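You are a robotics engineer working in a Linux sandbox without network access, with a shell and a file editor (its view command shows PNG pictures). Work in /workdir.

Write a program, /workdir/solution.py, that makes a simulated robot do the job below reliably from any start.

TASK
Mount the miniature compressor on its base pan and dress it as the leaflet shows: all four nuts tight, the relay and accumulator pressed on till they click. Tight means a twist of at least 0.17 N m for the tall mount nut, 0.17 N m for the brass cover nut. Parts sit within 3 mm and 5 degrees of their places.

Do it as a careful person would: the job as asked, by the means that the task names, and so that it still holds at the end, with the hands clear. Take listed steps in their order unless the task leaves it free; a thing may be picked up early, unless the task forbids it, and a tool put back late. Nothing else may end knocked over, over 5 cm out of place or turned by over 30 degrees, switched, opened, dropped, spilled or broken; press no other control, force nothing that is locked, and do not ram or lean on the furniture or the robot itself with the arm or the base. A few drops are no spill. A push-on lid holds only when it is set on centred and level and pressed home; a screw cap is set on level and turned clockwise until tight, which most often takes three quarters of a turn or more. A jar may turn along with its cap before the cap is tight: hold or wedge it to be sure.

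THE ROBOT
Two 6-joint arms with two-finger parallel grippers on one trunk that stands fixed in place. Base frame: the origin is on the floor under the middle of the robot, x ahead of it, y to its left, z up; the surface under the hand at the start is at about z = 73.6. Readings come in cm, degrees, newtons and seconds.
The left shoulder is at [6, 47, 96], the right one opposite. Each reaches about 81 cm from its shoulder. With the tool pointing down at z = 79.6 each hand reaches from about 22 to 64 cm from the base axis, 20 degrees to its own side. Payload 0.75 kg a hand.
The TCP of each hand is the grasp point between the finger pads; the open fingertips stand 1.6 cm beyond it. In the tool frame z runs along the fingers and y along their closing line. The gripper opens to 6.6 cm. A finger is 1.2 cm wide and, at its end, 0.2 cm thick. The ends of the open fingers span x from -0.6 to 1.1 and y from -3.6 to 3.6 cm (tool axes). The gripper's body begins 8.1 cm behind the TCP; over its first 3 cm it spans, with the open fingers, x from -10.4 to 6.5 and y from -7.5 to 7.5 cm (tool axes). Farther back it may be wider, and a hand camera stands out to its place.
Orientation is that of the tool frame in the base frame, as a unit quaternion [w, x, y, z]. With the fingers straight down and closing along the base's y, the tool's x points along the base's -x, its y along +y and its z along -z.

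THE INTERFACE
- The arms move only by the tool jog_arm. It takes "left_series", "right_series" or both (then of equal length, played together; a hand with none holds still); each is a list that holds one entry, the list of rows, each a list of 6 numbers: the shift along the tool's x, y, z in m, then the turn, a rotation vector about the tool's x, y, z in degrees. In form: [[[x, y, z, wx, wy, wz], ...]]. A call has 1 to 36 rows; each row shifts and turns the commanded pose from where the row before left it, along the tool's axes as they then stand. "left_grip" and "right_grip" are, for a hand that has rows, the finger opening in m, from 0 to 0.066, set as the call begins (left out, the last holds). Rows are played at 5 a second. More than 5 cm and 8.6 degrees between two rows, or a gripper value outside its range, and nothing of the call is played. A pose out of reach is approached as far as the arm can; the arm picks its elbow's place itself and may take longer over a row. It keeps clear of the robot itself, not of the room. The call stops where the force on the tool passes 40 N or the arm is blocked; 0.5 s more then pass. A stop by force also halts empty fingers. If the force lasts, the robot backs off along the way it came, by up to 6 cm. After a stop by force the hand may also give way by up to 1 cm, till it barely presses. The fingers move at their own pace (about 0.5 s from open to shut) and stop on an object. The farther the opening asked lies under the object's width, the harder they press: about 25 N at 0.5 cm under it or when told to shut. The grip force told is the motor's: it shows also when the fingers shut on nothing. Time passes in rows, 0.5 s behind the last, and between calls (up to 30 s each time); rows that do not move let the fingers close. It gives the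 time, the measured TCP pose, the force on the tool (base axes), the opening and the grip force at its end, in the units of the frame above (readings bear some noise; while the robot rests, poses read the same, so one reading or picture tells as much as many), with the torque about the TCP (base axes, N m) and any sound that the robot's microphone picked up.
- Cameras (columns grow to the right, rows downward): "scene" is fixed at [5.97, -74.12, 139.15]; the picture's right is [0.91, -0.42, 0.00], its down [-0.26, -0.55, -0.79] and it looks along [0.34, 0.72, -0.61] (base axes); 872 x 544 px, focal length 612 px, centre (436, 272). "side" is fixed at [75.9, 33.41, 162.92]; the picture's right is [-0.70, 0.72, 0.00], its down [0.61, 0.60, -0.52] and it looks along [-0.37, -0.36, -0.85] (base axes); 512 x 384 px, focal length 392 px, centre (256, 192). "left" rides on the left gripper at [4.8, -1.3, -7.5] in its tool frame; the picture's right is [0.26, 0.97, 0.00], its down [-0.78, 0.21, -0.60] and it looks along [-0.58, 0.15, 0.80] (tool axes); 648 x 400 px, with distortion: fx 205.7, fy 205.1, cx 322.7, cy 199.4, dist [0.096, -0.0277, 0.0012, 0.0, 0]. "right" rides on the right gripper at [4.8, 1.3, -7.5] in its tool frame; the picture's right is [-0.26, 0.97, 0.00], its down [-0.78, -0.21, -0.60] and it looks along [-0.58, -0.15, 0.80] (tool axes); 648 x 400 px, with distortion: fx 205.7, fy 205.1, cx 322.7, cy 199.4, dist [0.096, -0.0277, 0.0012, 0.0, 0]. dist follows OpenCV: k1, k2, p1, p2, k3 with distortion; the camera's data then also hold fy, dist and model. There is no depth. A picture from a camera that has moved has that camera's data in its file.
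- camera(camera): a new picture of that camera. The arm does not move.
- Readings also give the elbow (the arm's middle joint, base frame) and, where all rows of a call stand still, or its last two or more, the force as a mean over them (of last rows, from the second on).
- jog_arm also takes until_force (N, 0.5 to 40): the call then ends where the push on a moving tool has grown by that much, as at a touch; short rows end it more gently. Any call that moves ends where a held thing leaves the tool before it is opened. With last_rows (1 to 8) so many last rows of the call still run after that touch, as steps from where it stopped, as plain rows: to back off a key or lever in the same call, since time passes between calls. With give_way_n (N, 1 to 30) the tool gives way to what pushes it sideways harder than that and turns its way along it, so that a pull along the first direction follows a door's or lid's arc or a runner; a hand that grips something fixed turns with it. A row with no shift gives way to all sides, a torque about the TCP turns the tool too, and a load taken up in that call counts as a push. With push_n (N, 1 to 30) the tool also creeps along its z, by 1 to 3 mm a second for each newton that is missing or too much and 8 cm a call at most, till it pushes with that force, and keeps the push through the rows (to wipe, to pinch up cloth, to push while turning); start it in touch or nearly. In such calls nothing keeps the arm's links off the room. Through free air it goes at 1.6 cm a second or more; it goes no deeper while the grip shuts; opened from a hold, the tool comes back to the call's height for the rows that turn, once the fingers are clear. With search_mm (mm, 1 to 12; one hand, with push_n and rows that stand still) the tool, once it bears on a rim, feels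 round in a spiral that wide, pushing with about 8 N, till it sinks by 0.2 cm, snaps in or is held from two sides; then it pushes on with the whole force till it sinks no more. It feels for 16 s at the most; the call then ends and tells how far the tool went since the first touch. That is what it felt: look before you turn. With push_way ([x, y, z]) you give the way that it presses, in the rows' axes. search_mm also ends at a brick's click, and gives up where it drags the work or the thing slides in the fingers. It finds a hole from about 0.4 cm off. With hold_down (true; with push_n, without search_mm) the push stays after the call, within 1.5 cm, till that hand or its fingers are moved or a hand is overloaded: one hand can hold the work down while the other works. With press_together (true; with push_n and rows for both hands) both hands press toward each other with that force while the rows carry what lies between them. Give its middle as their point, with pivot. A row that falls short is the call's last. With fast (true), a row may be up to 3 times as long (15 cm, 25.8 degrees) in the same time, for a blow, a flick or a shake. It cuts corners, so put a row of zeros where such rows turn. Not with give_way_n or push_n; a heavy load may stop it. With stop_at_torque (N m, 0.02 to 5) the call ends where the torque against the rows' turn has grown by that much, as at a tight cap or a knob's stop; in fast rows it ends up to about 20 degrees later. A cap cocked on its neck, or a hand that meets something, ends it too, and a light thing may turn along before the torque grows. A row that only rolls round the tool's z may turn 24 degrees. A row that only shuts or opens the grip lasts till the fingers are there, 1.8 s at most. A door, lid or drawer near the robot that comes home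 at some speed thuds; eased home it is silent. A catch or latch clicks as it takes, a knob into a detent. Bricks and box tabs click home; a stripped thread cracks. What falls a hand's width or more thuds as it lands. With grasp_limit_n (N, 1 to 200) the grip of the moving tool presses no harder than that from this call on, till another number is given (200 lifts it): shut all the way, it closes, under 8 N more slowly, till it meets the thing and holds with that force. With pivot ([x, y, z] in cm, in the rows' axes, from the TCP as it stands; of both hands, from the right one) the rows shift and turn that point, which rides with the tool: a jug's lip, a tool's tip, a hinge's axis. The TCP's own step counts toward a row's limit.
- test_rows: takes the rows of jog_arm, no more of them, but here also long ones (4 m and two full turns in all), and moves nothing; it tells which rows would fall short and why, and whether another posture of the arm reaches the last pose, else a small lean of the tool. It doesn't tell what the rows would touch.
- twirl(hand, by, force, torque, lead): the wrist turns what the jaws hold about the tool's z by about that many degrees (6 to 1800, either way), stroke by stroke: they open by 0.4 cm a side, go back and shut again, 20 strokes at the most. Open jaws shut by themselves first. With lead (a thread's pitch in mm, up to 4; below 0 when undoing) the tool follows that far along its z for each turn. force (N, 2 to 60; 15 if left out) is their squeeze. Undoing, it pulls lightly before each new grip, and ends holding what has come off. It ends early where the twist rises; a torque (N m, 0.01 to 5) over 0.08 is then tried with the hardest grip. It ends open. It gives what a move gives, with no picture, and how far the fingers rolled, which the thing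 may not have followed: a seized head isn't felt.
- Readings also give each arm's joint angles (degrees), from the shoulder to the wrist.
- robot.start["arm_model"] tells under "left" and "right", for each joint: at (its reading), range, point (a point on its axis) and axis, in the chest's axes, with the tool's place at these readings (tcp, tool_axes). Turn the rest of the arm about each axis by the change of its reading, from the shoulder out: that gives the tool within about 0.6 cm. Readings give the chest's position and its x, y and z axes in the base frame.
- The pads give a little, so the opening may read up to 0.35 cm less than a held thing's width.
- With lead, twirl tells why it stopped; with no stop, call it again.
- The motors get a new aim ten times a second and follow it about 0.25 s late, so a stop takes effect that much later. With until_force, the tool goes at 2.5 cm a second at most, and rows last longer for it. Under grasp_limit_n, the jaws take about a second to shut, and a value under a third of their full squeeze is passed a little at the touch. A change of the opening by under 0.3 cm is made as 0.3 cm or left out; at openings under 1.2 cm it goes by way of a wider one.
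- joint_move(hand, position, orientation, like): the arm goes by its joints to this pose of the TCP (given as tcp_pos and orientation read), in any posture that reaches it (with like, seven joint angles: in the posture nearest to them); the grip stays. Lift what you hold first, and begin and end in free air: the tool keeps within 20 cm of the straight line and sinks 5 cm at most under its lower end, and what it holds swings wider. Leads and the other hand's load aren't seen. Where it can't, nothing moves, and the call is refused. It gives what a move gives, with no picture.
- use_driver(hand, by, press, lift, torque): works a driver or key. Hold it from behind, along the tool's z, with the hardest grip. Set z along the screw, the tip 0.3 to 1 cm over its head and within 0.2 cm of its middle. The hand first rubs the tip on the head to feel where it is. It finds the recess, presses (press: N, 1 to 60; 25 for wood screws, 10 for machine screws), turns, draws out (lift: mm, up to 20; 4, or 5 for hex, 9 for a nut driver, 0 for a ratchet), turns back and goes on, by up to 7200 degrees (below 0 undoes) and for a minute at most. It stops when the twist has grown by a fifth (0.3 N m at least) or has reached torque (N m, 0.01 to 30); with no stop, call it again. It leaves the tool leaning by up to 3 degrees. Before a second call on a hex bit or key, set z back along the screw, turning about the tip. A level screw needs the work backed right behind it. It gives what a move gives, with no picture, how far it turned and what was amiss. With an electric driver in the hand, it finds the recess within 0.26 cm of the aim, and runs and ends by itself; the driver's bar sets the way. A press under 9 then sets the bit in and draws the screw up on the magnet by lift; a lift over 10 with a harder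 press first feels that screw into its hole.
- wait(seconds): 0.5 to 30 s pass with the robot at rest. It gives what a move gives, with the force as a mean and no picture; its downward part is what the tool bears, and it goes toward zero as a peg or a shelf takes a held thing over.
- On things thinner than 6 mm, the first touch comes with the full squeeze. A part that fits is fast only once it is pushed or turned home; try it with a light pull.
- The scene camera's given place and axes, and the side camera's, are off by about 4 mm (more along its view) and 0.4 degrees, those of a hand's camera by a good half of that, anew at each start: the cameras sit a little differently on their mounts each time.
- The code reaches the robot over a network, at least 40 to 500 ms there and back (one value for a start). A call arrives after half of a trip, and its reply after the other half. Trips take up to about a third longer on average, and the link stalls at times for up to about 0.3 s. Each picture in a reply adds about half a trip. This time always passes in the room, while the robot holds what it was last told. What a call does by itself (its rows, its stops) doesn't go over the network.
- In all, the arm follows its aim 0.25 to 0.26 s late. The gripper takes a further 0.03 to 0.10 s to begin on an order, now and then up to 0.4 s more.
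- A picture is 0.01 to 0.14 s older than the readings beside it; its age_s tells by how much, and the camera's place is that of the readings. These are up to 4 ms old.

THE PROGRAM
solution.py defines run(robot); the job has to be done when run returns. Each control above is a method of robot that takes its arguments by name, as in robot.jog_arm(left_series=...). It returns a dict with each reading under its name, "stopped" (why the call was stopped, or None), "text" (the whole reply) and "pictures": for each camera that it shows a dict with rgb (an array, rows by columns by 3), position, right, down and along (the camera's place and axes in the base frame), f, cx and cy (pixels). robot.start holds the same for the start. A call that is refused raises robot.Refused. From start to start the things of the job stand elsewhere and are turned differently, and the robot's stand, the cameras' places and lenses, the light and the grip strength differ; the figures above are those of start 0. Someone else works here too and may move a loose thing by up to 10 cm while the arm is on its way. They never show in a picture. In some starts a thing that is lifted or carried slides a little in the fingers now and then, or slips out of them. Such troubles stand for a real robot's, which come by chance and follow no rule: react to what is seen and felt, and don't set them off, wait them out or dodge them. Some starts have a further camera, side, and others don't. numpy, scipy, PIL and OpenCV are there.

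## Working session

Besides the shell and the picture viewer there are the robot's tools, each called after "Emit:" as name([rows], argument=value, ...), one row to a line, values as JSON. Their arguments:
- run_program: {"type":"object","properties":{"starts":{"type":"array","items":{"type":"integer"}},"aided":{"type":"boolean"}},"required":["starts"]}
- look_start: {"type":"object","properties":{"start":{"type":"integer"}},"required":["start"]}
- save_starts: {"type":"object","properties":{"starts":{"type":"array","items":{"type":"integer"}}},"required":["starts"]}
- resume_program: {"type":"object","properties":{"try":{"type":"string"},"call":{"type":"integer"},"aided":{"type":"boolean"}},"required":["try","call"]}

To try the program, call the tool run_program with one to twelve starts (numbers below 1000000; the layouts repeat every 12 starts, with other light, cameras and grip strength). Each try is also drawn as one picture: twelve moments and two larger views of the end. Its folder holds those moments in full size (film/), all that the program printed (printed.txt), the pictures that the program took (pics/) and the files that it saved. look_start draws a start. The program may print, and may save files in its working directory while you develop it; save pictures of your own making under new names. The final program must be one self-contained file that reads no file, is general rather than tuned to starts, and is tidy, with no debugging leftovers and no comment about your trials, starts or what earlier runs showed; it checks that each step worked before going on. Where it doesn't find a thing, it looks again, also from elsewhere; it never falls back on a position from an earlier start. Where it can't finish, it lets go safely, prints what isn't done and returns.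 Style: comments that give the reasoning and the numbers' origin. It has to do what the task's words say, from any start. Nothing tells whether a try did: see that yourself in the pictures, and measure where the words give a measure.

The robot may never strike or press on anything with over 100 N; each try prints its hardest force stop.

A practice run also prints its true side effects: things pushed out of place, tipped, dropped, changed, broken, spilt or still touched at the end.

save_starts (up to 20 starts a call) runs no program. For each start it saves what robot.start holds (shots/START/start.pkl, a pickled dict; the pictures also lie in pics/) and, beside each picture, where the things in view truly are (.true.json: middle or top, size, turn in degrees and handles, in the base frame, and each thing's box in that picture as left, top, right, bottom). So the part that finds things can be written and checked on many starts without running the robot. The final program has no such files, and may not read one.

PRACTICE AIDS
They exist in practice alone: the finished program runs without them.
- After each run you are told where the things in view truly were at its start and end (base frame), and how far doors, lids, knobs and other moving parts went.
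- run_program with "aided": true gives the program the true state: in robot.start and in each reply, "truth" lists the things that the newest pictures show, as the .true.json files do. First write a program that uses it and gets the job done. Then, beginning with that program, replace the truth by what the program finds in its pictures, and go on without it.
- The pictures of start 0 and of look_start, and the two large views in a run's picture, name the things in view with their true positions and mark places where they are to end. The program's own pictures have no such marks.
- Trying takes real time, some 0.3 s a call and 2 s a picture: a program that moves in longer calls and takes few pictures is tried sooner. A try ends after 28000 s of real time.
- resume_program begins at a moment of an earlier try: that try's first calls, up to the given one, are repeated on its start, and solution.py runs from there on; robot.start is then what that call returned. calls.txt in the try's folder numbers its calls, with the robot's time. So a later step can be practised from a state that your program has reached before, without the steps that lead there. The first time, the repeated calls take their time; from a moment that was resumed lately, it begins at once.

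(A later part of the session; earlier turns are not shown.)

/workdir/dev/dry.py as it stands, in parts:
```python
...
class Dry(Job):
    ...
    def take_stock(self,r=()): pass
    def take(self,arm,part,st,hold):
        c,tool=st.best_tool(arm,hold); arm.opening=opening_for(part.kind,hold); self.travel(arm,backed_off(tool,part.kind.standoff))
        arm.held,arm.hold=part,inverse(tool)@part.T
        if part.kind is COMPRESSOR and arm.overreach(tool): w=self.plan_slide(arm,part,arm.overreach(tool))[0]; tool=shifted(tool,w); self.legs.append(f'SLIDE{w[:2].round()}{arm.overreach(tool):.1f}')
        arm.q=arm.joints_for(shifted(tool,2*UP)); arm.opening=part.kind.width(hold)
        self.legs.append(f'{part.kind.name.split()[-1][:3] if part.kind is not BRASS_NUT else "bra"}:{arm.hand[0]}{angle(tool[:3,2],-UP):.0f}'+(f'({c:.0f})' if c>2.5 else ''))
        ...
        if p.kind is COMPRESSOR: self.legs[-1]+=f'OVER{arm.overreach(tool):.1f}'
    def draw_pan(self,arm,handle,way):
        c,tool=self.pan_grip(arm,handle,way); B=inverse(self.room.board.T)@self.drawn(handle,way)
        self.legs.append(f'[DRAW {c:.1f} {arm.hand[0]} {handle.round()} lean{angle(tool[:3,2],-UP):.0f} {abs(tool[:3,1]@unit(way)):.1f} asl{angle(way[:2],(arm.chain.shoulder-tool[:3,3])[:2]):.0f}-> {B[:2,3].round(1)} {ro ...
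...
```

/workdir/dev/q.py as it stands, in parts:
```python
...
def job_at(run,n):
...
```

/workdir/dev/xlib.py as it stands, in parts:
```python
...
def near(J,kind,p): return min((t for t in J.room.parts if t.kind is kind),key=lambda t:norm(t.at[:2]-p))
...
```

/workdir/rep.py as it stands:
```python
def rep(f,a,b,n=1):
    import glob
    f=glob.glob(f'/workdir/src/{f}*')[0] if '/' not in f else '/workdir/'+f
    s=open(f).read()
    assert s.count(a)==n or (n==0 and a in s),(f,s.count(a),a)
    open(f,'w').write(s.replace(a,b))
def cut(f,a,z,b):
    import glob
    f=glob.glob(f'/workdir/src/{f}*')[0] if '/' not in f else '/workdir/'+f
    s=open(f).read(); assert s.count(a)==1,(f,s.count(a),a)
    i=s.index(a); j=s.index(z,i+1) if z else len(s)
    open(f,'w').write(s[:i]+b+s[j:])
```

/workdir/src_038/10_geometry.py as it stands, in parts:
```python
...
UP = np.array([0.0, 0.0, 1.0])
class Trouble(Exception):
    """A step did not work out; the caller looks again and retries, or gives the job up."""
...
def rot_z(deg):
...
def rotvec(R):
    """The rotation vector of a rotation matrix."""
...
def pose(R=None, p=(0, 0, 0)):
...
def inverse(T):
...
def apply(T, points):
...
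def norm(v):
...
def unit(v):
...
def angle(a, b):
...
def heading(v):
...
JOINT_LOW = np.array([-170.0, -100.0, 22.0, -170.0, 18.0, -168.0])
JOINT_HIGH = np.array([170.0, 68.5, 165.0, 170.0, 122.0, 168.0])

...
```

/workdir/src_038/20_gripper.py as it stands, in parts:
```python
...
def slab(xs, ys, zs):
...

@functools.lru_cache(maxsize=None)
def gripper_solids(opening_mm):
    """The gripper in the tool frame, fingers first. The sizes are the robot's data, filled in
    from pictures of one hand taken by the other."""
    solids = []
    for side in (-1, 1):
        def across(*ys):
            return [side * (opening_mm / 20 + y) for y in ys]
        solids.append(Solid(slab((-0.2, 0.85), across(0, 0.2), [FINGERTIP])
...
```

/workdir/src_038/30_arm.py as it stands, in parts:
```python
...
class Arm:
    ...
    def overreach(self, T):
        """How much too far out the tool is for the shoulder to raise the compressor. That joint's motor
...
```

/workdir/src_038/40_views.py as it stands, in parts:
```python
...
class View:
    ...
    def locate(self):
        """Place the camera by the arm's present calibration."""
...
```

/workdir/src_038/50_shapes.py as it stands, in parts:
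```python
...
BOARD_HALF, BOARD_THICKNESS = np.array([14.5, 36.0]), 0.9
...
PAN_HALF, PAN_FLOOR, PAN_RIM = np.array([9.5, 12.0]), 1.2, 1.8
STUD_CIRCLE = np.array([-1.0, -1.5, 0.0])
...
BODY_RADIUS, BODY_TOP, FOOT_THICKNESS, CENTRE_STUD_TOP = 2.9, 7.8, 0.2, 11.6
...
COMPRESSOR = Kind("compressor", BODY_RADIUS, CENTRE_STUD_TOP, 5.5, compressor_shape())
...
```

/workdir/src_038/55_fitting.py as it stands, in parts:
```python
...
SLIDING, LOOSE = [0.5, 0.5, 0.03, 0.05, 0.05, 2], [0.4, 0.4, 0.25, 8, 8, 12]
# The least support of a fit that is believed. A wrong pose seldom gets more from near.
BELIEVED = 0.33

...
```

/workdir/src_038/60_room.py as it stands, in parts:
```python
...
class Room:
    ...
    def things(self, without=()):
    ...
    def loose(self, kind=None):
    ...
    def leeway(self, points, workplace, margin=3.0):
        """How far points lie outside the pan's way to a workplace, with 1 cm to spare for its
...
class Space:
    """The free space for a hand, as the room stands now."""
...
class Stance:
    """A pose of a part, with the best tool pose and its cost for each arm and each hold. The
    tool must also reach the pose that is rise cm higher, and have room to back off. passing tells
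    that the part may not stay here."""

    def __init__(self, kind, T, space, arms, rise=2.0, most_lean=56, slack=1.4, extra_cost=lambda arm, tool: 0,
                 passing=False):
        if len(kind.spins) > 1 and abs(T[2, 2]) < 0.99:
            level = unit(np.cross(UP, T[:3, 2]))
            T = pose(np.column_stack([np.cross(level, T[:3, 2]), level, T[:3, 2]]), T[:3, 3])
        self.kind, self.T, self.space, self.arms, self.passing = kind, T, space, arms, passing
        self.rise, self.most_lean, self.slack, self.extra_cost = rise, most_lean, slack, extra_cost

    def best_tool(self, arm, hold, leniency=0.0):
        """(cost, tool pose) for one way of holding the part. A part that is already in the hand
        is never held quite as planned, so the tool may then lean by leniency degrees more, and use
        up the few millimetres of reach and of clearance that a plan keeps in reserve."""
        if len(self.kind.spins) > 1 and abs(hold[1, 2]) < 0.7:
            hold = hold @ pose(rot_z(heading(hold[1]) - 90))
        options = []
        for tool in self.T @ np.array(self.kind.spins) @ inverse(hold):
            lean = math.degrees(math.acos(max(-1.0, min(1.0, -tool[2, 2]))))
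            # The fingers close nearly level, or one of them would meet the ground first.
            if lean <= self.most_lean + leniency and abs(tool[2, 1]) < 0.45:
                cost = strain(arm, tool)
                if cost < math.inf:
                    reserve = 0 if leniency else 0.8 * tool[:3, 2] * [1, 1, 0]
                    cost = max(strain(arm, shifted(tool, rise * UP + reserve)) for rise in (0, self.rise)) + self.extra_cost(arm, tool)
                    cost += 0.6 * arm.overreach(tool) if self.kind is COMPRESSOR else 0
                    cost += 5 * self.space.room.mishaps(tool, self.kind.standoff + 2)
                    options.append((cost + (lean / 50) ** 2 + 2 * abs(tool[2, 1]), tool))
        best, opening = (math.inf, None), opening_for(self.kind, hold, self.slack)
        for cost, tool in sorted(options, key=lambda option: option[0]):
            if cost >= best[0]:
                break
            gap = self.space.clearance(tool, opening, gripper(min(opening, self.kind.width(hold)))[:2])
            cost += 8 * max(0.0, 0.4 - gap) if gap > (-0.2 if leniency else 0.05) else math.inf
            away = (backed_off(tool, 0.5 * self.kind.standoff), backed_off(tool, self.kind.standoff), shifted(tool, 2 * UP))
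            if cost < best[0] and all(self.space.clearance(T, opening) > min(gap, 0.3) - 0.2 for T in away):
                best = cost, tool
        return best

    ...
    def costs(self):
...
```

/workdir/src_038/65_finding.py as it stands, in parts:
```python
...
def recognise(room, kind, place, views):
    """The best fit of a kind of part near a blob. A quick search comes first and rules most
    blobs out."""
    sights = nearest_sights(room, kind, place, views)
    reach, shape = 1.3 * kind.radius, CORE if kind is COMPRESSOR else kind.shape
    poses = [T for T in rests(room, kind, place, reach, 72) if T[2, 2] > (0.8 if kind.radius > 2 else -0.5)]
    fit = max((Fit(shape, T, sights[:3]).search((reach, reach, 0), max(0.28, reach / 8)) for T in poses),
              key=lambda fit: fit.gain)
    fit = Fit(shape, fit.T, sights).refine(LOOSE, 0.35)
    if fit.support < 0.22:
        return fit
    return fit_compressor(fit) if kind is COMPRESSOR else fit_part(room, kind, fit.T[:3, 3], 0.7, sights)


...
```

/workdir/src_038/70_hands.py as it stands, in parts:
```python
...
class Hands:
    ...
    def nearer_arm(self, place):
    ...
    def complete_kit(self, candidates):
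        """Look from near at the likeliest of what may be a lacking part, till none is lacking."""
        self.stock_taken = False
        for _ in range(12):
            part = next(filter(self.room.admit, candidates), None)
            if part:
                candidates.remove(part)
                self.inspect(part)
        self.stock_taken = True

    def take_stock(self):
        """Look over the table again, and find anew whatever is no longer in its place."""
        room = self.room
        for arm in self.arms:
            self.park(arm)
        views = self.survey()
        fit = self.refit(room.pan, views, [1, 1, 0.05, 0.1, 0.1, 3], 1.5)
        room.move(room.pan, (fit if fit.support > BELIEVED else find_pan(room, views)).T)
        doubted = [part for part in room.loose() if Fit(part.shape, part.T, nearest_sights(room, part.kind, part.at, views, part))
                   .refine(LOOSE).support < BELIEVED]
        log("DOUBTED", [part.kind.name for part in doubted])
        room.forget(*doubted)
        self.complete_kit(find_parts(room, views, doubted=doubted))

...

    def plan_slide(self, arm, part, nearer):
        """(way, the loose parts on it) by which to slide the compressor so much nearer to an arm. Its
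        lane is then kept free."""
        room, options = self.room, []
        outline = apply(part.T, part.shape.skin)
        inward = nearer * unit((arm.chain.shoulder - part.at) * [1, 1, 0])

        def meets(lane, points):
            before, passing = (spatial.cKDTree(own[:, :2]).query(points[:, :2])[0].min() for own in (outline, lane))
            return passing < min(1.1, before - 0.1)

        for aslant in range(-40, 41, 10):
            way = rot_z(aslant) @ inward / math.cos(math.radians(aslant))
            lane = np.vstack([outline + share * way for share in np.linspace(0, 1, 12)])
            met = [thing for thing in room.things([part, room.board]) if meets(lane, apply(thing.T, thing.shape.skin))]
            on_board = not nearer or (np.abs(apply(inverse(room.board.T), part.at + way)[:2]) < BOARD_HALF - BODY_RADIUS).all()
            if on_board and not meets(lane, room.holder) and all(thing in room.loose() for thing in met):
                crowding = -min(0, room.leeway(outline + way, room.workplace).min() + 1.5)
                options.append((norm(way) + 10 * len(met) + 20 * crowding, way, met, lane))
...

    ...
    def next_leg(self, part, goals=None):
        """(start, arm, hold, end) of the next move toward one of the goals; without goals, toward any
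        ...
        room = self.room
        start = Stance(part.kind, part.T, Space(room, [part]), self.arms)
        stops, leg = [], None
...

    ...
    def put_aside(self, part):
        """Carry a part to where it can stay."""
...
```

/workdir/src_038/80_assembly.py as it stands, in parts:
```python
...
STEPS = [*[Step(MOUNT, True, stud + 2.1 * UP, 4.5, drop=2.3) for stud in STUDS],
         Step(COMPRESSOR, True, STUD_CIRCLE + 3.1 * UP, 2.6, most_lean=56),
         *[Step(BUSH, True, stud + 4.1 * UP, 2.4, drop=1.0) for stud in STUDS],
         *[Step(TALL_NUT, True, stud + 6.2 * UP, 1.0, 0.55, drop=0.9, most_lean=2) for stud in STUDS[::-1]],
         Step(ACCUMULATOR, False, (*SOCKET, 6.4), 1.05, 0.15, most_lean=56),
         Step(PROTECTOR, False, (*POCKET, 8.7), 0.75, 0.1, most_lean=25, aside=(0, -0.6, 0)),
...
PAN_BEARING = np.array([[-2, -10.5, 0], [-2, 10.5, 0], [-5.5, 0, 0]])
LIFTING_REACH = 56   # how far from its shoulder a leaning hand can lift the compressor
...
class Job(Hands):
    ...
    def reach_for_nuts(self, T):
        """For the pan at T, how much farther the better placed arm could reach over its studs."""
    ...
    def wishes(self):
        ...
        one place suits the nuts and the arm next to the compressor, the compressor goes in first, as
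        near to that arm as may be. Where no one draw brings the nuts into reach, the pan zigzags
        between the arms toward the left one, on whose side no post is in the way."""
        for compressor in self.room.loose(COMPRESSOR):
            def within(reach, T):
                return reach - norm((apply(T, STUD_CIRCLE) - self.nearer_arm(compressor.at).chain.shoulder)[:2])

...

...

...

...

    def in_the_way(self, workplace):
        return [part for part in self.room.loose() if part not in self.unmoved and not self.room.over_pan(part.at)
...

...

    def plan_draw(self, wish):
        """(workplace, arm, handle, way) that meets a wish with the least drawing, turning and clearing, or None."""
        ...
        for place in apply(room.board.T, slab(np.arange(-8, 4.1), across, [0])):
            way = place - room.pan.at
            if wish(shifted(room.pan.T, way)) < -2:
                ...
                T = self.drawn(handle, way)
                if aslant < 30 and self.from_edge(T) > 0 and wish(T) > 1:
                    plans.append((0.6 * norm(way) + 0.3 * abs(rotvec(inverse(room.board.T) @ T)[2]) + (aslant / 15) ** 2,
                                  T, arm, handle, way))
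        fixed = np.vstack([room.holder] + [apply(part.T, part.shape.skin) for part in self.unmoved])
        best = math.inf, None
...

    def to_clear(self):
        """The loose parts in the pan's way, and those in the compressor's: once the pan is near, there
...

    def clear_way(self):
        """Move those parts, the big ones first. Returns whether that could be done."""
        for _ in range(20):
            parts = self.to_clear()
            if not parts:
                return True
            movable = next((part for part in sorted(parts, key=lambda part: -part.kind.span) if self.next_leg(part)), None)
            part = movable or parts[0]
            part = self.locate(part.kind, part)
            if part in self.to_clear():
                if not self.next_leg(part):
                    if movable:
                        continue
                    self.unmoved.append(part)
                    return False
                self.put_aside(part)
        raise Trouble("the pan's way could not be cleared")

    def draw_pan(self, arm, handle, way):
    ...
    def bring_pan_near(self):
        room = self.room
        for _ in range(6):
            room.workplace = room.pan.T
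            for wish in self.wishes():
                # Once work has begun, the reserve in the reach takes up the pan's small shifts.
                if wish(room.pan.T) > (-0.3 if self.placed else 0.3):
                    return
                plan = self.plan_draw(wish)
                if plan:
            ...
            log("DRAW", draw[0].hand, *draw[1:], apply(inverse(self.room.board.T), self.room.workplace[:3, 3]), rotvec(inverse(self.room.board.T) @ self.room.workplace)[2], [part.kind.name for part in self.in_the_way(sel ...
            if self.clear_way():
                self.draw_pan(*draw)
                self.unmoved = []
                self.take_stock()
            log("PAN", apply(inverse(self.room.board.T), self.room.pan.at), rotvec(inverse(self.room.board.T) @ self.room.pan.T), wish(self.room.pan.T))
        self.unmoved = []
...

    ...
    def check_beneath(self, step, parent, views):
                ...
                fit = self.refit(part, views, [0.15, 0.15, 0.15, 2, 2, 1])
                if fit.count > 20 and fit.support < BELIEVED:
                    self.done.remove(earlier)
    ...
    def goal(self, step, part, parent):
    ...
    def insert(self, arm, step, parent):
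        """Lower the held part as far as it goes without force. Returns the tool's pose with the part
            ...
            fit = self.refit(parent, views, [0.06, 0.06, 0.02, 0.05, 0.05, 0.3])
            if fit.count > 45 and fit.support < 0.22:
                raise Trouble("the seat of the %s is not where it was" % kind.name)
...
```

```bash
cd /workdir && cat > /tmp/e.py <<'E'
from rep import *
rep('10','[170.0, 68.5,','[170.0, 69.0,')
rep('60','''    tool must also reach the pose that is rise cm higher, and have room to back off. passing tells
    that the part may not stay here."""''','''    tool must also reach rise cm higher and reserve cm farther, and have room to back off. passing
    tells that the part may not stay here."""''')
rep('60','''                 passing=False):''','''                 passing=False, reserve=0.8):''')
rep('60','''        self.rise, self.most_lean, self.slack, self.extra_cost = rise, most_lean, slack, extra_cost
''','''        self.rise, self.reserve, self.most_lean, self.slack, self.extra_cost = rise, reserve, most_lean, slack, extra_cost
''')
rep('60','reserve = 0 if leniency else 0.8 * tool','reserve = 0 if leniency else self.reserve * tool')
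rep('70','start = Stance(part.kind, part.T, Space(room, [part]), self.arms)','start = Stance(part.kind, part.T, Space(room, [part]), self.arms, reserve=0.0)')
cut('80','    def clear_way(self):','    def draw_pan(','''    def clear_way(self):
        """Move those parts, the big ones first. It ends at one that cannot be moved."""
        for _ in range(20):
            parts = self.to_clear()
            if not parts:
                return
            movable = next((part for part in sorted(parts, key=lambda part: -part.kind.span) if self.next_leg(part)), None)
            part = movable or parts[0]
            part = self.locate(part.kind, part)
            if part in self.to_clear():
                if self.next_leg(part):
                    self.put_aside(part)
                elif not movable:
                    self.unmoved.append(part)
                    return
        raise Trouble("the pan's way could not be cleared")

''')
rep('80','''        for _ in range(6):
            room.workplace = room.pan.T''','''        for _ in range(12):
            room.workplace = room.pan.T''')
rep('80','''            if self.clear_way():
                self.draw_pan(*draw)
                self.unmoved = []
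                self.take_stock()
''','''            # The pan is drawn only right after a look over the table, as something may have been put in its way.
            if self.to_clear():
                self.clear_way()
            else:
                self.draw_pan(*draw)
                self.unmoved = []
            self.take_stock()
''')
E
PYTHONPATH=. python3 /tmp/e.py && ./mk && cat > dev/tmpb.py <<'E'
import sys; sys.path.insert(0,'/workdir/dev')
from q import *
J=job_at('038_start61',435); room=J.room
part=room.loose(COMPRESSOR)[0]; arm=J.arms[1]
g=J.goal(STEPS[3],part,room.pan); st=Stance(COMPRESSOR,part.T,Space(room,[part]),J.arms,reserve=0)
for i,h in enumerate(COMPRESSOR.holds):
    if st.costs[1,i]<math.inf: t=st.best_tool(arm,h)[1]; print(round(angle(t[:3,2],-UP)),round(heading(t[:3,2])),st.costs[1,i].round(1),g.costs[1,i].round(1),round(arm.overreach(t),1))
outline = apply(part.T, part.shape.skin)
for nearer in (1,2.3):
  inward = nearer * unit((arm.chain.shoulder - part.at) * [1, 1, 0])
  for aslant in range(-70,71,10):
    way = rot_z(aslant) @ inward / math.cos(math.radians(aslant))
    lane = np.vstack([outline + share * way for share in np.linspace(0, 1, 12)])
    out=[]
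    for n,points in [('holder',room.holder)]+[(t.kind.name if t.kind else 'pan',apply(t.T,t.shape.skin)) for t in room.things([part,room.board])]:
        b,p=(spatial.cKDTree(own[:, :2]).query(points[:, :2])[0].min() for own in (outline, lane))
        if p<1.1: out.append((n,round(float(b),2),round(float(p),2)))
    print(nearer,aslant,out)
E
cd dev; python3 tmpb.py & CK=../runs/038_start68/ck_99.pkl python3 dry.py 8; wait; ../lg 038_start60 | sed -n '/^# 59[0-9] /,/^# 612 /p' | cut -c1-160 | head -40
```

```text
50 6 2.9 2.9 0.5
49 -9 2.3 3.5 1.2
50 -54 4.5 inf 5.0
40 52 2.3 inf 1.6
40 6 2.7 2.7 1.3
39 -9 2.1 3.3 1.9
40 -24 2.5 4.1 2.7
40 -39 3.1 6.3 3.8
40 -54 4.0 inf 5.1
30 37 2.3 2.3 2.1
30 6 2.1 2.8 2.2
29 -9 2.2 3.3 2.7
30 -24 2.6 3.8 3.4
30 -39 3.0 5.3 4.2
30 -55 3.7 inf 5.2
30 -70 4.8 inf 6.2
20 127 5.2 3.8 6.5
20 37 2.9 2.9 3.2
20 6 2.4 3.0 3.3
19 -9 2.5 3.4 3.6
20 -24 2.8 3.8 4.1
20 -40 3.1 4.8 4.7
20 -55 3.5 inf 5.4
20 -70 4.2 inf 6.1
10 142 5.0 4.4 6.6
10 128 4.1 3.8 6.2
10 113 3.7 3.6 5.8
10 38 3.9 3.7 4.4
10 7 3.2 3.4 4.4
9 -9 3.0 3.6 4.6
10 -24 3.1 3.8 4.8
10 -40 3.3 4.4 5.2
10 -56 3.5 inf 5.6
10 -71 3.9 inf 6.0
10 -87 4.4 inf 6.4
1 164 3.9 4.6 6.2
1 164 3.9 4.6 6.2
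1 164 3.8 4.5 6.1
1 164 3.8 4.4 6.1
1 164 3.8 4.3 6.0
1 164 3.8 4.2 5.9
1 164 3.7 4.2 5.9
1 164 4.1 4.1 5.6
1 164 3.7 4.2 5.6
1 164 3.7 4.2 5.7
1 164 3.7 4.3 5.7
1 164 3.7 4.4 5.8
1 164 3.7 4.5 5.9
10 23 3.0 3.4 5.0
10 7 3.0 3.5 5.0
9 -9 3.1 3.7 5.1
10 -24 3.2 3.9 5.3
10 -40 3.4 4.4 5.5
10 -56 3.6 inf 5.7
10 -71 3.9 inf 5.9
10 156 5.8 inf 6.5
10 142 4.6 4.4 6.3
10 128 4.1 3.9 6.1
10 113 3.8 3.7 5.8
20 22 2.4 2.9 3.7
20 6 2.5 3.2 3.8
19 -9 2.6 3.5 4.1
20 -24 2.9 3.8 4.5
20 -40 3.2 4.7 4.9
20 -55 3.6 inf 5.5
20 -70 4.2 inf 6.0
20 127 4.9 3.8 6.4
20 37 2.4 2.8 3.8
30 21 2.3 2.6 2.6
30 6 2.2 2.9 2.7
29 -9 2.3 3.4 3.1
30 -24 2.7 3.9 3.7
30 -39 3.2 5.3 4.5
30 -55 3.8 inf 5.3
30 -70 4.8 inf 6.1
30 37 2.2 2.4 2.6
40 6 2.8 2.9 1.7
39 -9 2.3 3.5 2.3
40 -24 2.7 4.2 3.1
40 -39 3.3 6.2 4.0
40 -54 4.1 inf 5.1
40 -70 5.9 inf 6.3
40 52 2.4 inf 2.0
50 6 3.2 3.1 0.9
49 -9 2.5 3.7 1.5
50 -24 2.9 4.6 2.5
50 -39 3.5 inf 3.7
50 -54 4.5 inf 5.0
50 51 2.7 inf 1.2
1 -70 [('holder', 1.35, 0.11), ('pan', 0.06, 0.06)]
1 -60 [('pan', 0.06, 0.06)]
1 -50 [('holder', 1.35, 1.1), ('pan', 0.06, 0.02)]
1 -40 [('holder', 1.35, 0.92), ('pan', 0.06, 0.06)]
1 -30 [('holder', 1.35, 0.72), ('pan', 0.06, 0.02)]
1 -20 [('holder', 1.35, 0.57), ('pan', 0.06, 0.03)]
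1 -10 [('holder', 1.35, 0.48), ('pan', 0.06, 0.03)]
1 0 [('holder', 1.35, 0.45), ('pan', 0.06, 0.03)]
1 10 [('holder', 1.35, 0.42), ('pan', 0.06, 0.01)]
1 20 [('holder', 1.35, 0.29), ('pan', 0.06, 0.04)]
1 30 [('holder', 1.35, 0.25), ('pan', 0.06, 0.02)]
1 40 [('holder', 1.35, 0.32), ('pan', 0.06, 0.06)]
1 50 [('holder', 1.35, 0.28), ('pan', 0.06, 0.04)]
1 60 [('holder', 1.35, 0.19), ('pan', 0.06, 0.06)]
1 70 [('holder', 1.35, 0.34), ('pan', 0.06, 0.06)]
2.3 -70 [('holder', 1.35, 0.02), ('pan', 0.06, 0.02), ('rubber mount', 4.13, 0.1)]
2.3 -60 [('holder', 1.35, 0.07), ('pan', 0.06, 0.01), ('rubber mount', 4.13, 0.05)]
2.3 -50 [('holder', 1.35, 0.2), ('pan', 0.06, 0.03), ('rubber mount', 4.13, 0.6)]
2.3 -40 [('holder', 1.35, 0.33), ('pan', 0.06, 0.06)]
2.3 -30 [('holder', 1.35, 0.12), ('pan', 0.06, 0.0)]
2.3 -20 [('holder', 1.35, 0.17), ('pan', 0.06, 0.06)]
2.3 -10 [('holder', 1.35, 0.1), ('pan', 0.06, 0.06)]
2.3 0 [('holder', 1.35, 0.02), ('pan', 0.06, 0.03)]
2.3 10 [('holder', 1.35, 0.08), ('pan', 0.06, 0.02), ('brass nut', 3.19, 0.95)]
2.3 20 [('holder', 1.35, 0.06), ('pan', 0.06, 0.06), ('brass nut', 3.19, 0.74)]
2.3 30 [('holder', 1.35, 0.03), ('pan', 0.06, 0.05), ('brass nut', 3.19, 0.62)]
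2.3 40 [('holder', 1.35, 0.06), ('pan', 0.06, 0.06), ('brass nut', 3.19, 0.62)]
2.3 50 [('holder', 1.35, 0.14), ('pan', 0.06, 0.03), ('brass nut', 3.19, 0.76)]
2.3 60 [('holder', 1.35, 0.02), ('pan', 0.06, 0.06)]
2.3 70 [('holder', 1.35, 0.35), ('pan', 0.06, 0.06)]
L8 cpu 100 legs 27 looks 96 acc:r8>10L bra:r50>40(3) [DRAW 2.4 r [-9. -3.  2.] lean10 0.8 asl15-> [-4.1 -3.6] 2] mou:l50>50(5) mou:r20>20! mou:l30>30(3)! mou:l47>20L mou:l40>50 mou:l40>40(3) mou:r0>0! SLIDE[-0. -0.]0.0 com:r20>20(3)OVER4.7! bus:l1>0 [DRAW 2.9 r [-9. -7.  2.] lean10 0.7 asl179-> [3.4 4.5] -1] bus:l28>30 rel:l38>50 [DRAW 4.7 l [-5.  5.  4.] lean40 0.8 asl5-> [-7.5 12.6] -6] nut:l19>20 bus:l0>0 bus:l0>0 [DRAW 6.4 r [-5. -8.  4.] lean40 0.6 asl170-> [-2.1 20.7] 2] nut:l9>10 [DRAW 2.1 l [-5.  5.  4.] lean10 1.0 asl9-> [-6.1 22.9] 1] nut:l10>10 [DRAW 6.8 r [-9. -9.  2.] lean50 0.6 asl172-> [-3.8 25.8] 0] nut:l10>10 []TROUBLE the pan could not be drawn into reach <module>/mount/bring_pan_near
# 590 j r 14 1508.20 [38.31, -8.56, 91.02] F [4.1, 4.2, -0.6] w 6.58 0.00 
# 592 j r 26 1515.10 [41.16, -14.76, 90.08] F [2.7, 2.2, -1.4] w 6.58 0.10 
# 594 j r 13 1519.20 [44.09, -11.38, 91.31] F [-5.4, -4.7, -1.9] w 6.58 0.10 
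 refit pan [-0.03 0.09 0.05] [-0.04 -0.06 -0.14] 0.70 603 snap61
 refit rubber mount [ 0.03 -0.04 0.02] [-0.01 -0.06 0. ] 0.63 123 snap62
 refit rubber mount [ 0. 0.03 -0.02] [ 0.11 0.28 -0. ] 0.76 83 snap63
 refit rubber mount [ 0.02 -0.05 -0. ] [-0.54 -0.07 -0.01] 0.60 131 snap64
# 596 j r 4 {'right_grip': 0.066} 1521.80 [44.08, -11.38, 91.32] F [-4.1, -3.4, -0.5] w 6.58 0.00 
# 597 j r 13 1525.30 [47.22, -28.79, 91.55] F [4.9, 3.3, -0.9] w 6.58 0.00 
 refit compressor [-0.02 0.01 0. ] [-0.01 0.02 0.16] 0.62 231 snap65
# 599 j r 8 1528.70 [48.2, -28.93, 87.33] F [-0.2, 1.2, 1.6] w 6.58 0.10 
# 600 j r 12 1532.00 [49.39, -28.83, 82.69] F [-3.4, -1.1, 1.1] w 6.58 0.10 
 take miss [-0.02 0. -0.01]
# 601 j r 4 {'grasp_limit_n': 200, 'right_grip': 0.0} 1533.90 [49.42, -28.83, 82.69] F [-4.3, -0.2, 3.3] w 5.72 32.80 
# 602 j r 7 1536.20 [49.46, -28.79, 84.89] F [2.2, 1.0, -11.1] w 5.72 32.80 
 refit compressor [ 0. 0. -0.03] [-0.01 -0.03 -0.03] 0.52 228 snap66
 hold False [ 49.15 -28.49 78.17] 0.18 TRUE [49.7, -28.7, 83.6] y-89 t0
# 604 j r 19 1541.60 [42.31, -8.23, 90.24] F [0.2, 0.2, -4.2] w 5.72 33.40 
 refit compressor [ 0.02 0. -0.02] [-0.02 0.13 -0.02] 0.53 228 snap67
 hold False [41.96 -8.13 83.63] 0.37 TRUE [42.7, -8.3, 89.1] y-92 t0
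 refit pan [ 0. 0.01 -0. ] [ 0. -0. -0.04] 0.71 46 snap68
 refit rubber mount [0. 0. 0.] [0. 0. 0.] 0.00 0 snap69
 refit rubber mount [0. 0. 0.] [0. 0. 0.] 0.00 0 snap70
 refit rubber mount [ 0.01 -0.01 0.01] [-0.02 0.13 0. ] 0.33 34 snap71
 trouble over the seat the rubber mount has left its seat
# 606 j r 6 1544.40 [42.27, -8.21, 90.17] F [0.2, 0.0, -4.2] w 5.72 33.40 
TROUBLE the rubber mount has left its seat 
# 607 j r 6 1546.50 [42.27, -8.21, 90.17] F [0.3, 0.9, -4.3] w 5.72 33.10 
# 608 j r 31 1553.80 [54.92, -33.98, 84.12] F [0.6, -0.3, -4.7] w 5.72 33.30 
# 609 j r 5 1555.70 [54.8, -34.0, 82.83] F [0.5, 0.0, -4.9] w 5.72 33.30 
# 610 j r 3 1557.30 [54.88, -33.89, 82.4] F [0.5, 0.1, -1.7] w 5.72 33.10 
 lower 0.21 [0.03 0. 0.18] [ 0.5 0.1 -1.7]
# 611 j r 3 1558.80 [54.88, -33.9, 82.37] F [1.1, 0.8, 5.9] w 5.72 33.20 
 lower -0.19 [ 0.03 -0.01 0.15] [1.1 0.8 5.9]
 set down 0.15
# 612 j r 4 1560.50 [54.88, -33.9, 82.38] F [5.1, 3.1, 3.2] w 5.72 32.90 
```

```bash
cd /workdir && cat > /tmp/e.py <<'E'
from rep import *
rep('55','''# The least support of a fit that is believed. A wrong pose seldom gets more from near.
BELIEVED = 0.33''','''# From near, a wrong pose seldom gets more support than the first figure, a right one less than the second.
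BELIEVED, REFUTED = 0.33, 0.22''')
rep('65','if fit.support < 0.22:','if fit.support < REFUTED:')
rep('80','fit.count > 45 and fit.support < 0.22','fit.count > 45 and fit.support < REFUTED')
rep('80','fit.count > 20 and fit.support < BELIEVED','fit.count > 20 and fit.support < (BELIEVED if len(views) > 1 else REFUTED)')
cut('70','    def plan_slide(','    def take(self','''    def slides(self, arm, part, nearer):
        """(cost, way, the loose parts on it, its lane) for each way by which the compressor can be slid
        so much nearer to an arm. At a pinch, half of the reserve in the arm's strength is used up."""
        room, outline = self.room, apply(part.T, part.shape.skin)
        inward = unit((arm.chain.shoulder - part.at) * [1, 1, 0])
        obstacles = {thing: apply(thing.T, thing.shape.skin) for thing in room.things([part])} | {room.board: room.holder}

        def gaps(points):
            tree = spatial.cKDTree(points[:, :2])
            return {thing: tree.query(theirs[:, :2])[0].min() for thing, theirs in obstacles.items()}

        before = gaps(outline)
        for short, aslant in itertools.product((0, min(nearer, 0.75)), range(-40, 41, 10)):
            way = rot_z(aslant) @ inward * (nearer - short) / math.cos(math.radians(aslant))
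            lane = np.vstack([outline + share * way for share in np.linspace(0, 1, 12)])
            met = [thing for thing, gap in gaps(lane).items() if gap < min(1.1, before[thing] - 0.1)]
            on_board = (np.abs(apply(inverse(room.board.T), part.at + way)[:2]) < BOARD_HALF - BODY_RADIUS).all()
            if (on_board or nearer == short) and all(thing in room.loose() for thing in met):
                crowding = -min(0, room.leeway(outline + way, room.workplace).min() + 1.5)
                yield norm(way) + 10 * len(met) + 20 * crowding + 60 * short, way, met, lane

    def plan_slide(self, arm, part, nearer):
        """(way, the loose parts on it) of the best slide. Its lane is then kept free."""
        options = list(self.slides(arm, part, nearer))
        if not options:
            raise Trouble("the compressor stands too far out to be lifted")
        _, way, met, self.room.lane = min(options, key=lambda option: option[0])
        return way, met

''')
rep('70','''        room = self.room
        start = Stance(part.kind, part.T, Space(room, [part]), self.arms, reserve=0.0)
''','''        @functools.lru_cache(maxsize=None)
        def boxed_in(arm, nearer):
            return part.kind is COMPRESSOR and not any(self.slides(arm, part, nearer))

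        room = self.room
        start = Stance(part.kind, part.T, Space(room, [part]), self.arms, reserve=0.0,
                       extra_cost=lambda arm, tool: 20 * boxed_in(arm, math.ceil(arm.overreach(tool) / 0.7) * 0.7))
''')
cut('80','        near to that arm as may be.','        for compressor in self.room.loose(COMPRESSOR):\n            def within','''        near to that arm as may be. Where no one draw brings the nuts into reach, the pan zigzags
        between the arms toward the nearest place where they are."""
        room = self.room
''')
cut('80','        for compressor in self.room.loose(COMPRESSOR):\n            def within','    def in_the_way','''        for compressor in room.loose(COMPRESSOR):
            def within(reach, T):
                return reach - norm((apply(T, STUD_CIRCLE) - self.nearer_arm(compressor.at).chain.shoulder)[:2])

            return [lambda T: min(within(LIFTING_REACH + 2, T), self.reach_for_nuts(T)),
                    *(functools.partial(within, LIFTING_REACH + more) for more in (3, 7, 10))]

        poses = [pose(room.pan.T[:3, :3], place) for place in self.pan_places()]
        good = np.reshape([T[:2, 3] for T in poses if self.reach_for_nuts(T) > 0.3 and self.from_edge(T) > 0
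                           and (np.abs(apply(inverse(T), room.holder)[:, :2]) > PAN_HALF + 0.8).any(1).all()], (-1, 2))
        lines = np.array([unit((arm.chain.shoulder - room.pan.at)[:2]) for arm in self.arms])

        def to_draw(T):
            return np.abs((good - T[:2, 3]) @ np.linalg.inv(lines)).sum(1).min(initial=200)

        def nearer(gain, T):
            return to_draw(room.pan.T) - to_draw(T) - gain

        return [self.reach_for_nuts, *(functools.partial(nearer, gain) for gain in (10, 6, 3, 0.5))]

    def pan_places(self):
        """The board's right end is left to the compressor as long as that is loose."""
        across = np.arange(-6 if self.room.loose(COMPRESSOR) else -22, 25.1)
        return apply(self.room.board.T, slab(np.arange(-8.6, 4), across, [0]))

    def from_edge(self, T):
        """How much nearer to the board's front edge the pan could stand."""
        return apply(inverse(self.room.board.T) @ T, PAN_BEARING)[:, 0].min() + BOARD_HALF[0]

''')
cut('80','    def plan_draw(self, wish):','            way = place - room.pan.at','''    def plan_draw(self, wish, least):
        """(workplace, arm, handle, way) that meets a wish with the least drawing, turning and clearing, or
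        None. The pan never goes quite as planned, so 1 cm is kept to spare if it can be."""
        room, plans = self.room, []
        for place in self.pan_places():
''')
cut('80','                if aslant < 30 and','        fixed = np.vstack','''                if aslant < 30 and self.from_edge(T) > 0 and wish(T) > least:
                    plans.append((0.6 * norm(way) + 0.3 * abs(rotvec(inverse(room.board.T) @ T)[2]) + (aslant / 15) ** 2
                                  + 30 * max(0.0, 1 - wish(T)) + 5 * max(0.0, 1 - self.from_edge(T)), T, arm, handle, way))
''')
rep('80','''        room = self.room
        for _ in range(12):''','''        # Once work has begun, the reserve in the reach takes up the pan's small shifts.
        room, least = self.room, -0.3 if self.placed else 0.3
        for _ in range(14):''')
rep('80','''                # Once work has begun, the reserve in the reach takes up the pan's small shifts.
                if wish(room.pan.T) > (-0.3 if self.placed else 0.3):
                    return
                plan = self.plan_draw(wish)''','''                if wish(room.pan.T) > least:
                    return
                plan = self.plan_draw(wish, least + 0.2)''')
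E
PYTHONPATH=. python3 /tmp/e.py && ./mk && python3 --version; cd dev; cat env.py; (CK=../runs/038_start68/ck_99.pkl python3 dry.py 8; python3 dry.py 1) & python3 dry.py 11 5;  wait
```

```text
Python 3.13.15
import glob as _g, json
for _f in sorted(_g.glob('/workdir/src/*.py'))+['/workdir/dev/devlib.py']: exec(compile(open(_f).read(),_f,'exec'))
from plot import plot, grid
import glob
def show(ims,c=None,name='a'):
    cv2.imwrite(f'/workdir/v/{name}.png', grid(ims,c) if c else ims)
def view_from(J,path,opening):
    j=json.load(open('/workdir/runs/'+path+'.json')); j['rgb']=cv2.imread('/workdir/runs/'+path+'.png')[...,::-1]
    a=J.arms['right' in path]; a.opening=opening
    u,_,vt=np.linalg.svd(np.column_stack([j["right"],j["down"],j["along"]]))
    return View(a,j,pose(u@vt,j['position']))
L11 cpu 62 legs 13 looks 60 acc:r18>18L acc:l20>20L cov:r8>20 cov:l20>20 bra:r40>40 pro:l30>30 [DRAW 5.5 r [-5. -8.  4.] lean40 0.7 asl7-> [-3.6 -5.6] -16] [DRAW 2.4 r [-9.  5.  2.] lean20 0.9 asl29-> [-7.5 -4.7] -7] bra:l0>0 pro:l0>0 nut:l48>40 nut:l0>0 [('rubber mount', 51.3, 0), ('rubber mount', 52.9, 29), ('rubber mount', 59.4, 23)]TROUBLE the fingers cannot get at the rubber mount <module>/mount/fetch/open_leg/make_room
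L8 cpu 80 legs 16 looks 64 acc:r8>10L bra:r50>40(3) [DRAW 2.3 r [-9. -3.  2.] lean10 0.8 asl17-> [-4.7 -3.7] 2] mou:l40>40 mou:r20>20! SLIDE[-0. -0.]0.0 com:r20>20OVER0.0 acc:r0>0L bus:l1>0 [DRAW 3.3 r [ 6. -2.  4.] lean20 0.9 asl12-> [-8.1 -4.5] -13] mou:l20>20! mou:l47>20L mou:l40>50 mou:r0>0! com:r20>20OVER1.8! [('red bush', 52.4, 0), ('red bush', 71.8, 3), ('red bush', 66.5, 3)]TROUBLE the fingers cannot get at the red bush <module>/mount/fetch/open_leg/make_room
L5 cpu 61 legs 32 looks 144 cov:r40>40 bra:r0>0L pro:r1>1 [DRAW 3.0 r [-9. -1.  2.] lean20 0.9 asl13-> [-7.6 -2.8] 1] mou:l20>20 mou:r20>20! mou:l10>20! mou:l1>20 mou:r20>20! SLIDE[-6. -2.]0.0 com:r30(5)>30OVER2.7! bus:l1>1 rel:l1>1 [DRAW 2.7 r [-5. -8.  4.] lean21 1.0 asl149-> [-3.3  6.4] 6] nut:l1>1 nut:l1>1 [DRAW 2.3 l [-5.  5.  4.] lean20 1.0 asl16-> [-8.6 15.4] -16] bus:l1>1! bus:l10>10! bus:l14>20! nut:l1>1! nut:l1>1! nut:l1>1! acc:r42>50! pro:r1>1 pro:l30>30 pro:l1>1! rel:l1>1! cov:r31>30! bra:r0>0L bra:l50>40 bra:l1>1!
L1 cpu 59 legs 35 looks 148 acc:r29>30L bra:r1>1 [DRAW 4.2 r [-9. -1.  2.] lean30 0.9 asl4-> [-7.8 -4. ] 6] mou:l30>30 mou:r20>20! mou:l19>20! mou:l30>30 mou:r20>20! SLIDE[-7. -6.]0.1 com:r29(5)>30OVER3.0! [DRAW 3.4 r [-9. -5.  2.] lean20 0.7 asl158-> [-0.9  2.8] -1] nut:l1>1 bus:l1>1 rel:l2>1L [DRAW 2.6 l [-5.  5.  4.] lean20 1.0 asl23-> [-7.4 17.5] -29] bus:l1>1! bus:l19>20! bus:l1>1! nut:l1>1! nut:l9>9 nut:l1>1! nut:l1>1! acc:r40>50! pro:r9>10 pro:l20>20! rel:l1>1L rel:l40>49 rel:l30>30 rel:l1>1! cov:r9>10 cov:l40>40 cov:l1>1! bra:r10>10 bra:l30>30 bra:l1>1!
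```

```bash
cd /workdir && python3 -c "
import cv2,numpy as np
cv2.imwrite('v/a.png',np.vstack([np.hstack([cv2.imread(f'v/dry{i}.png') for i in r]) for r in ((8,11),(1,5))]))"
```

```text
(no output)
```

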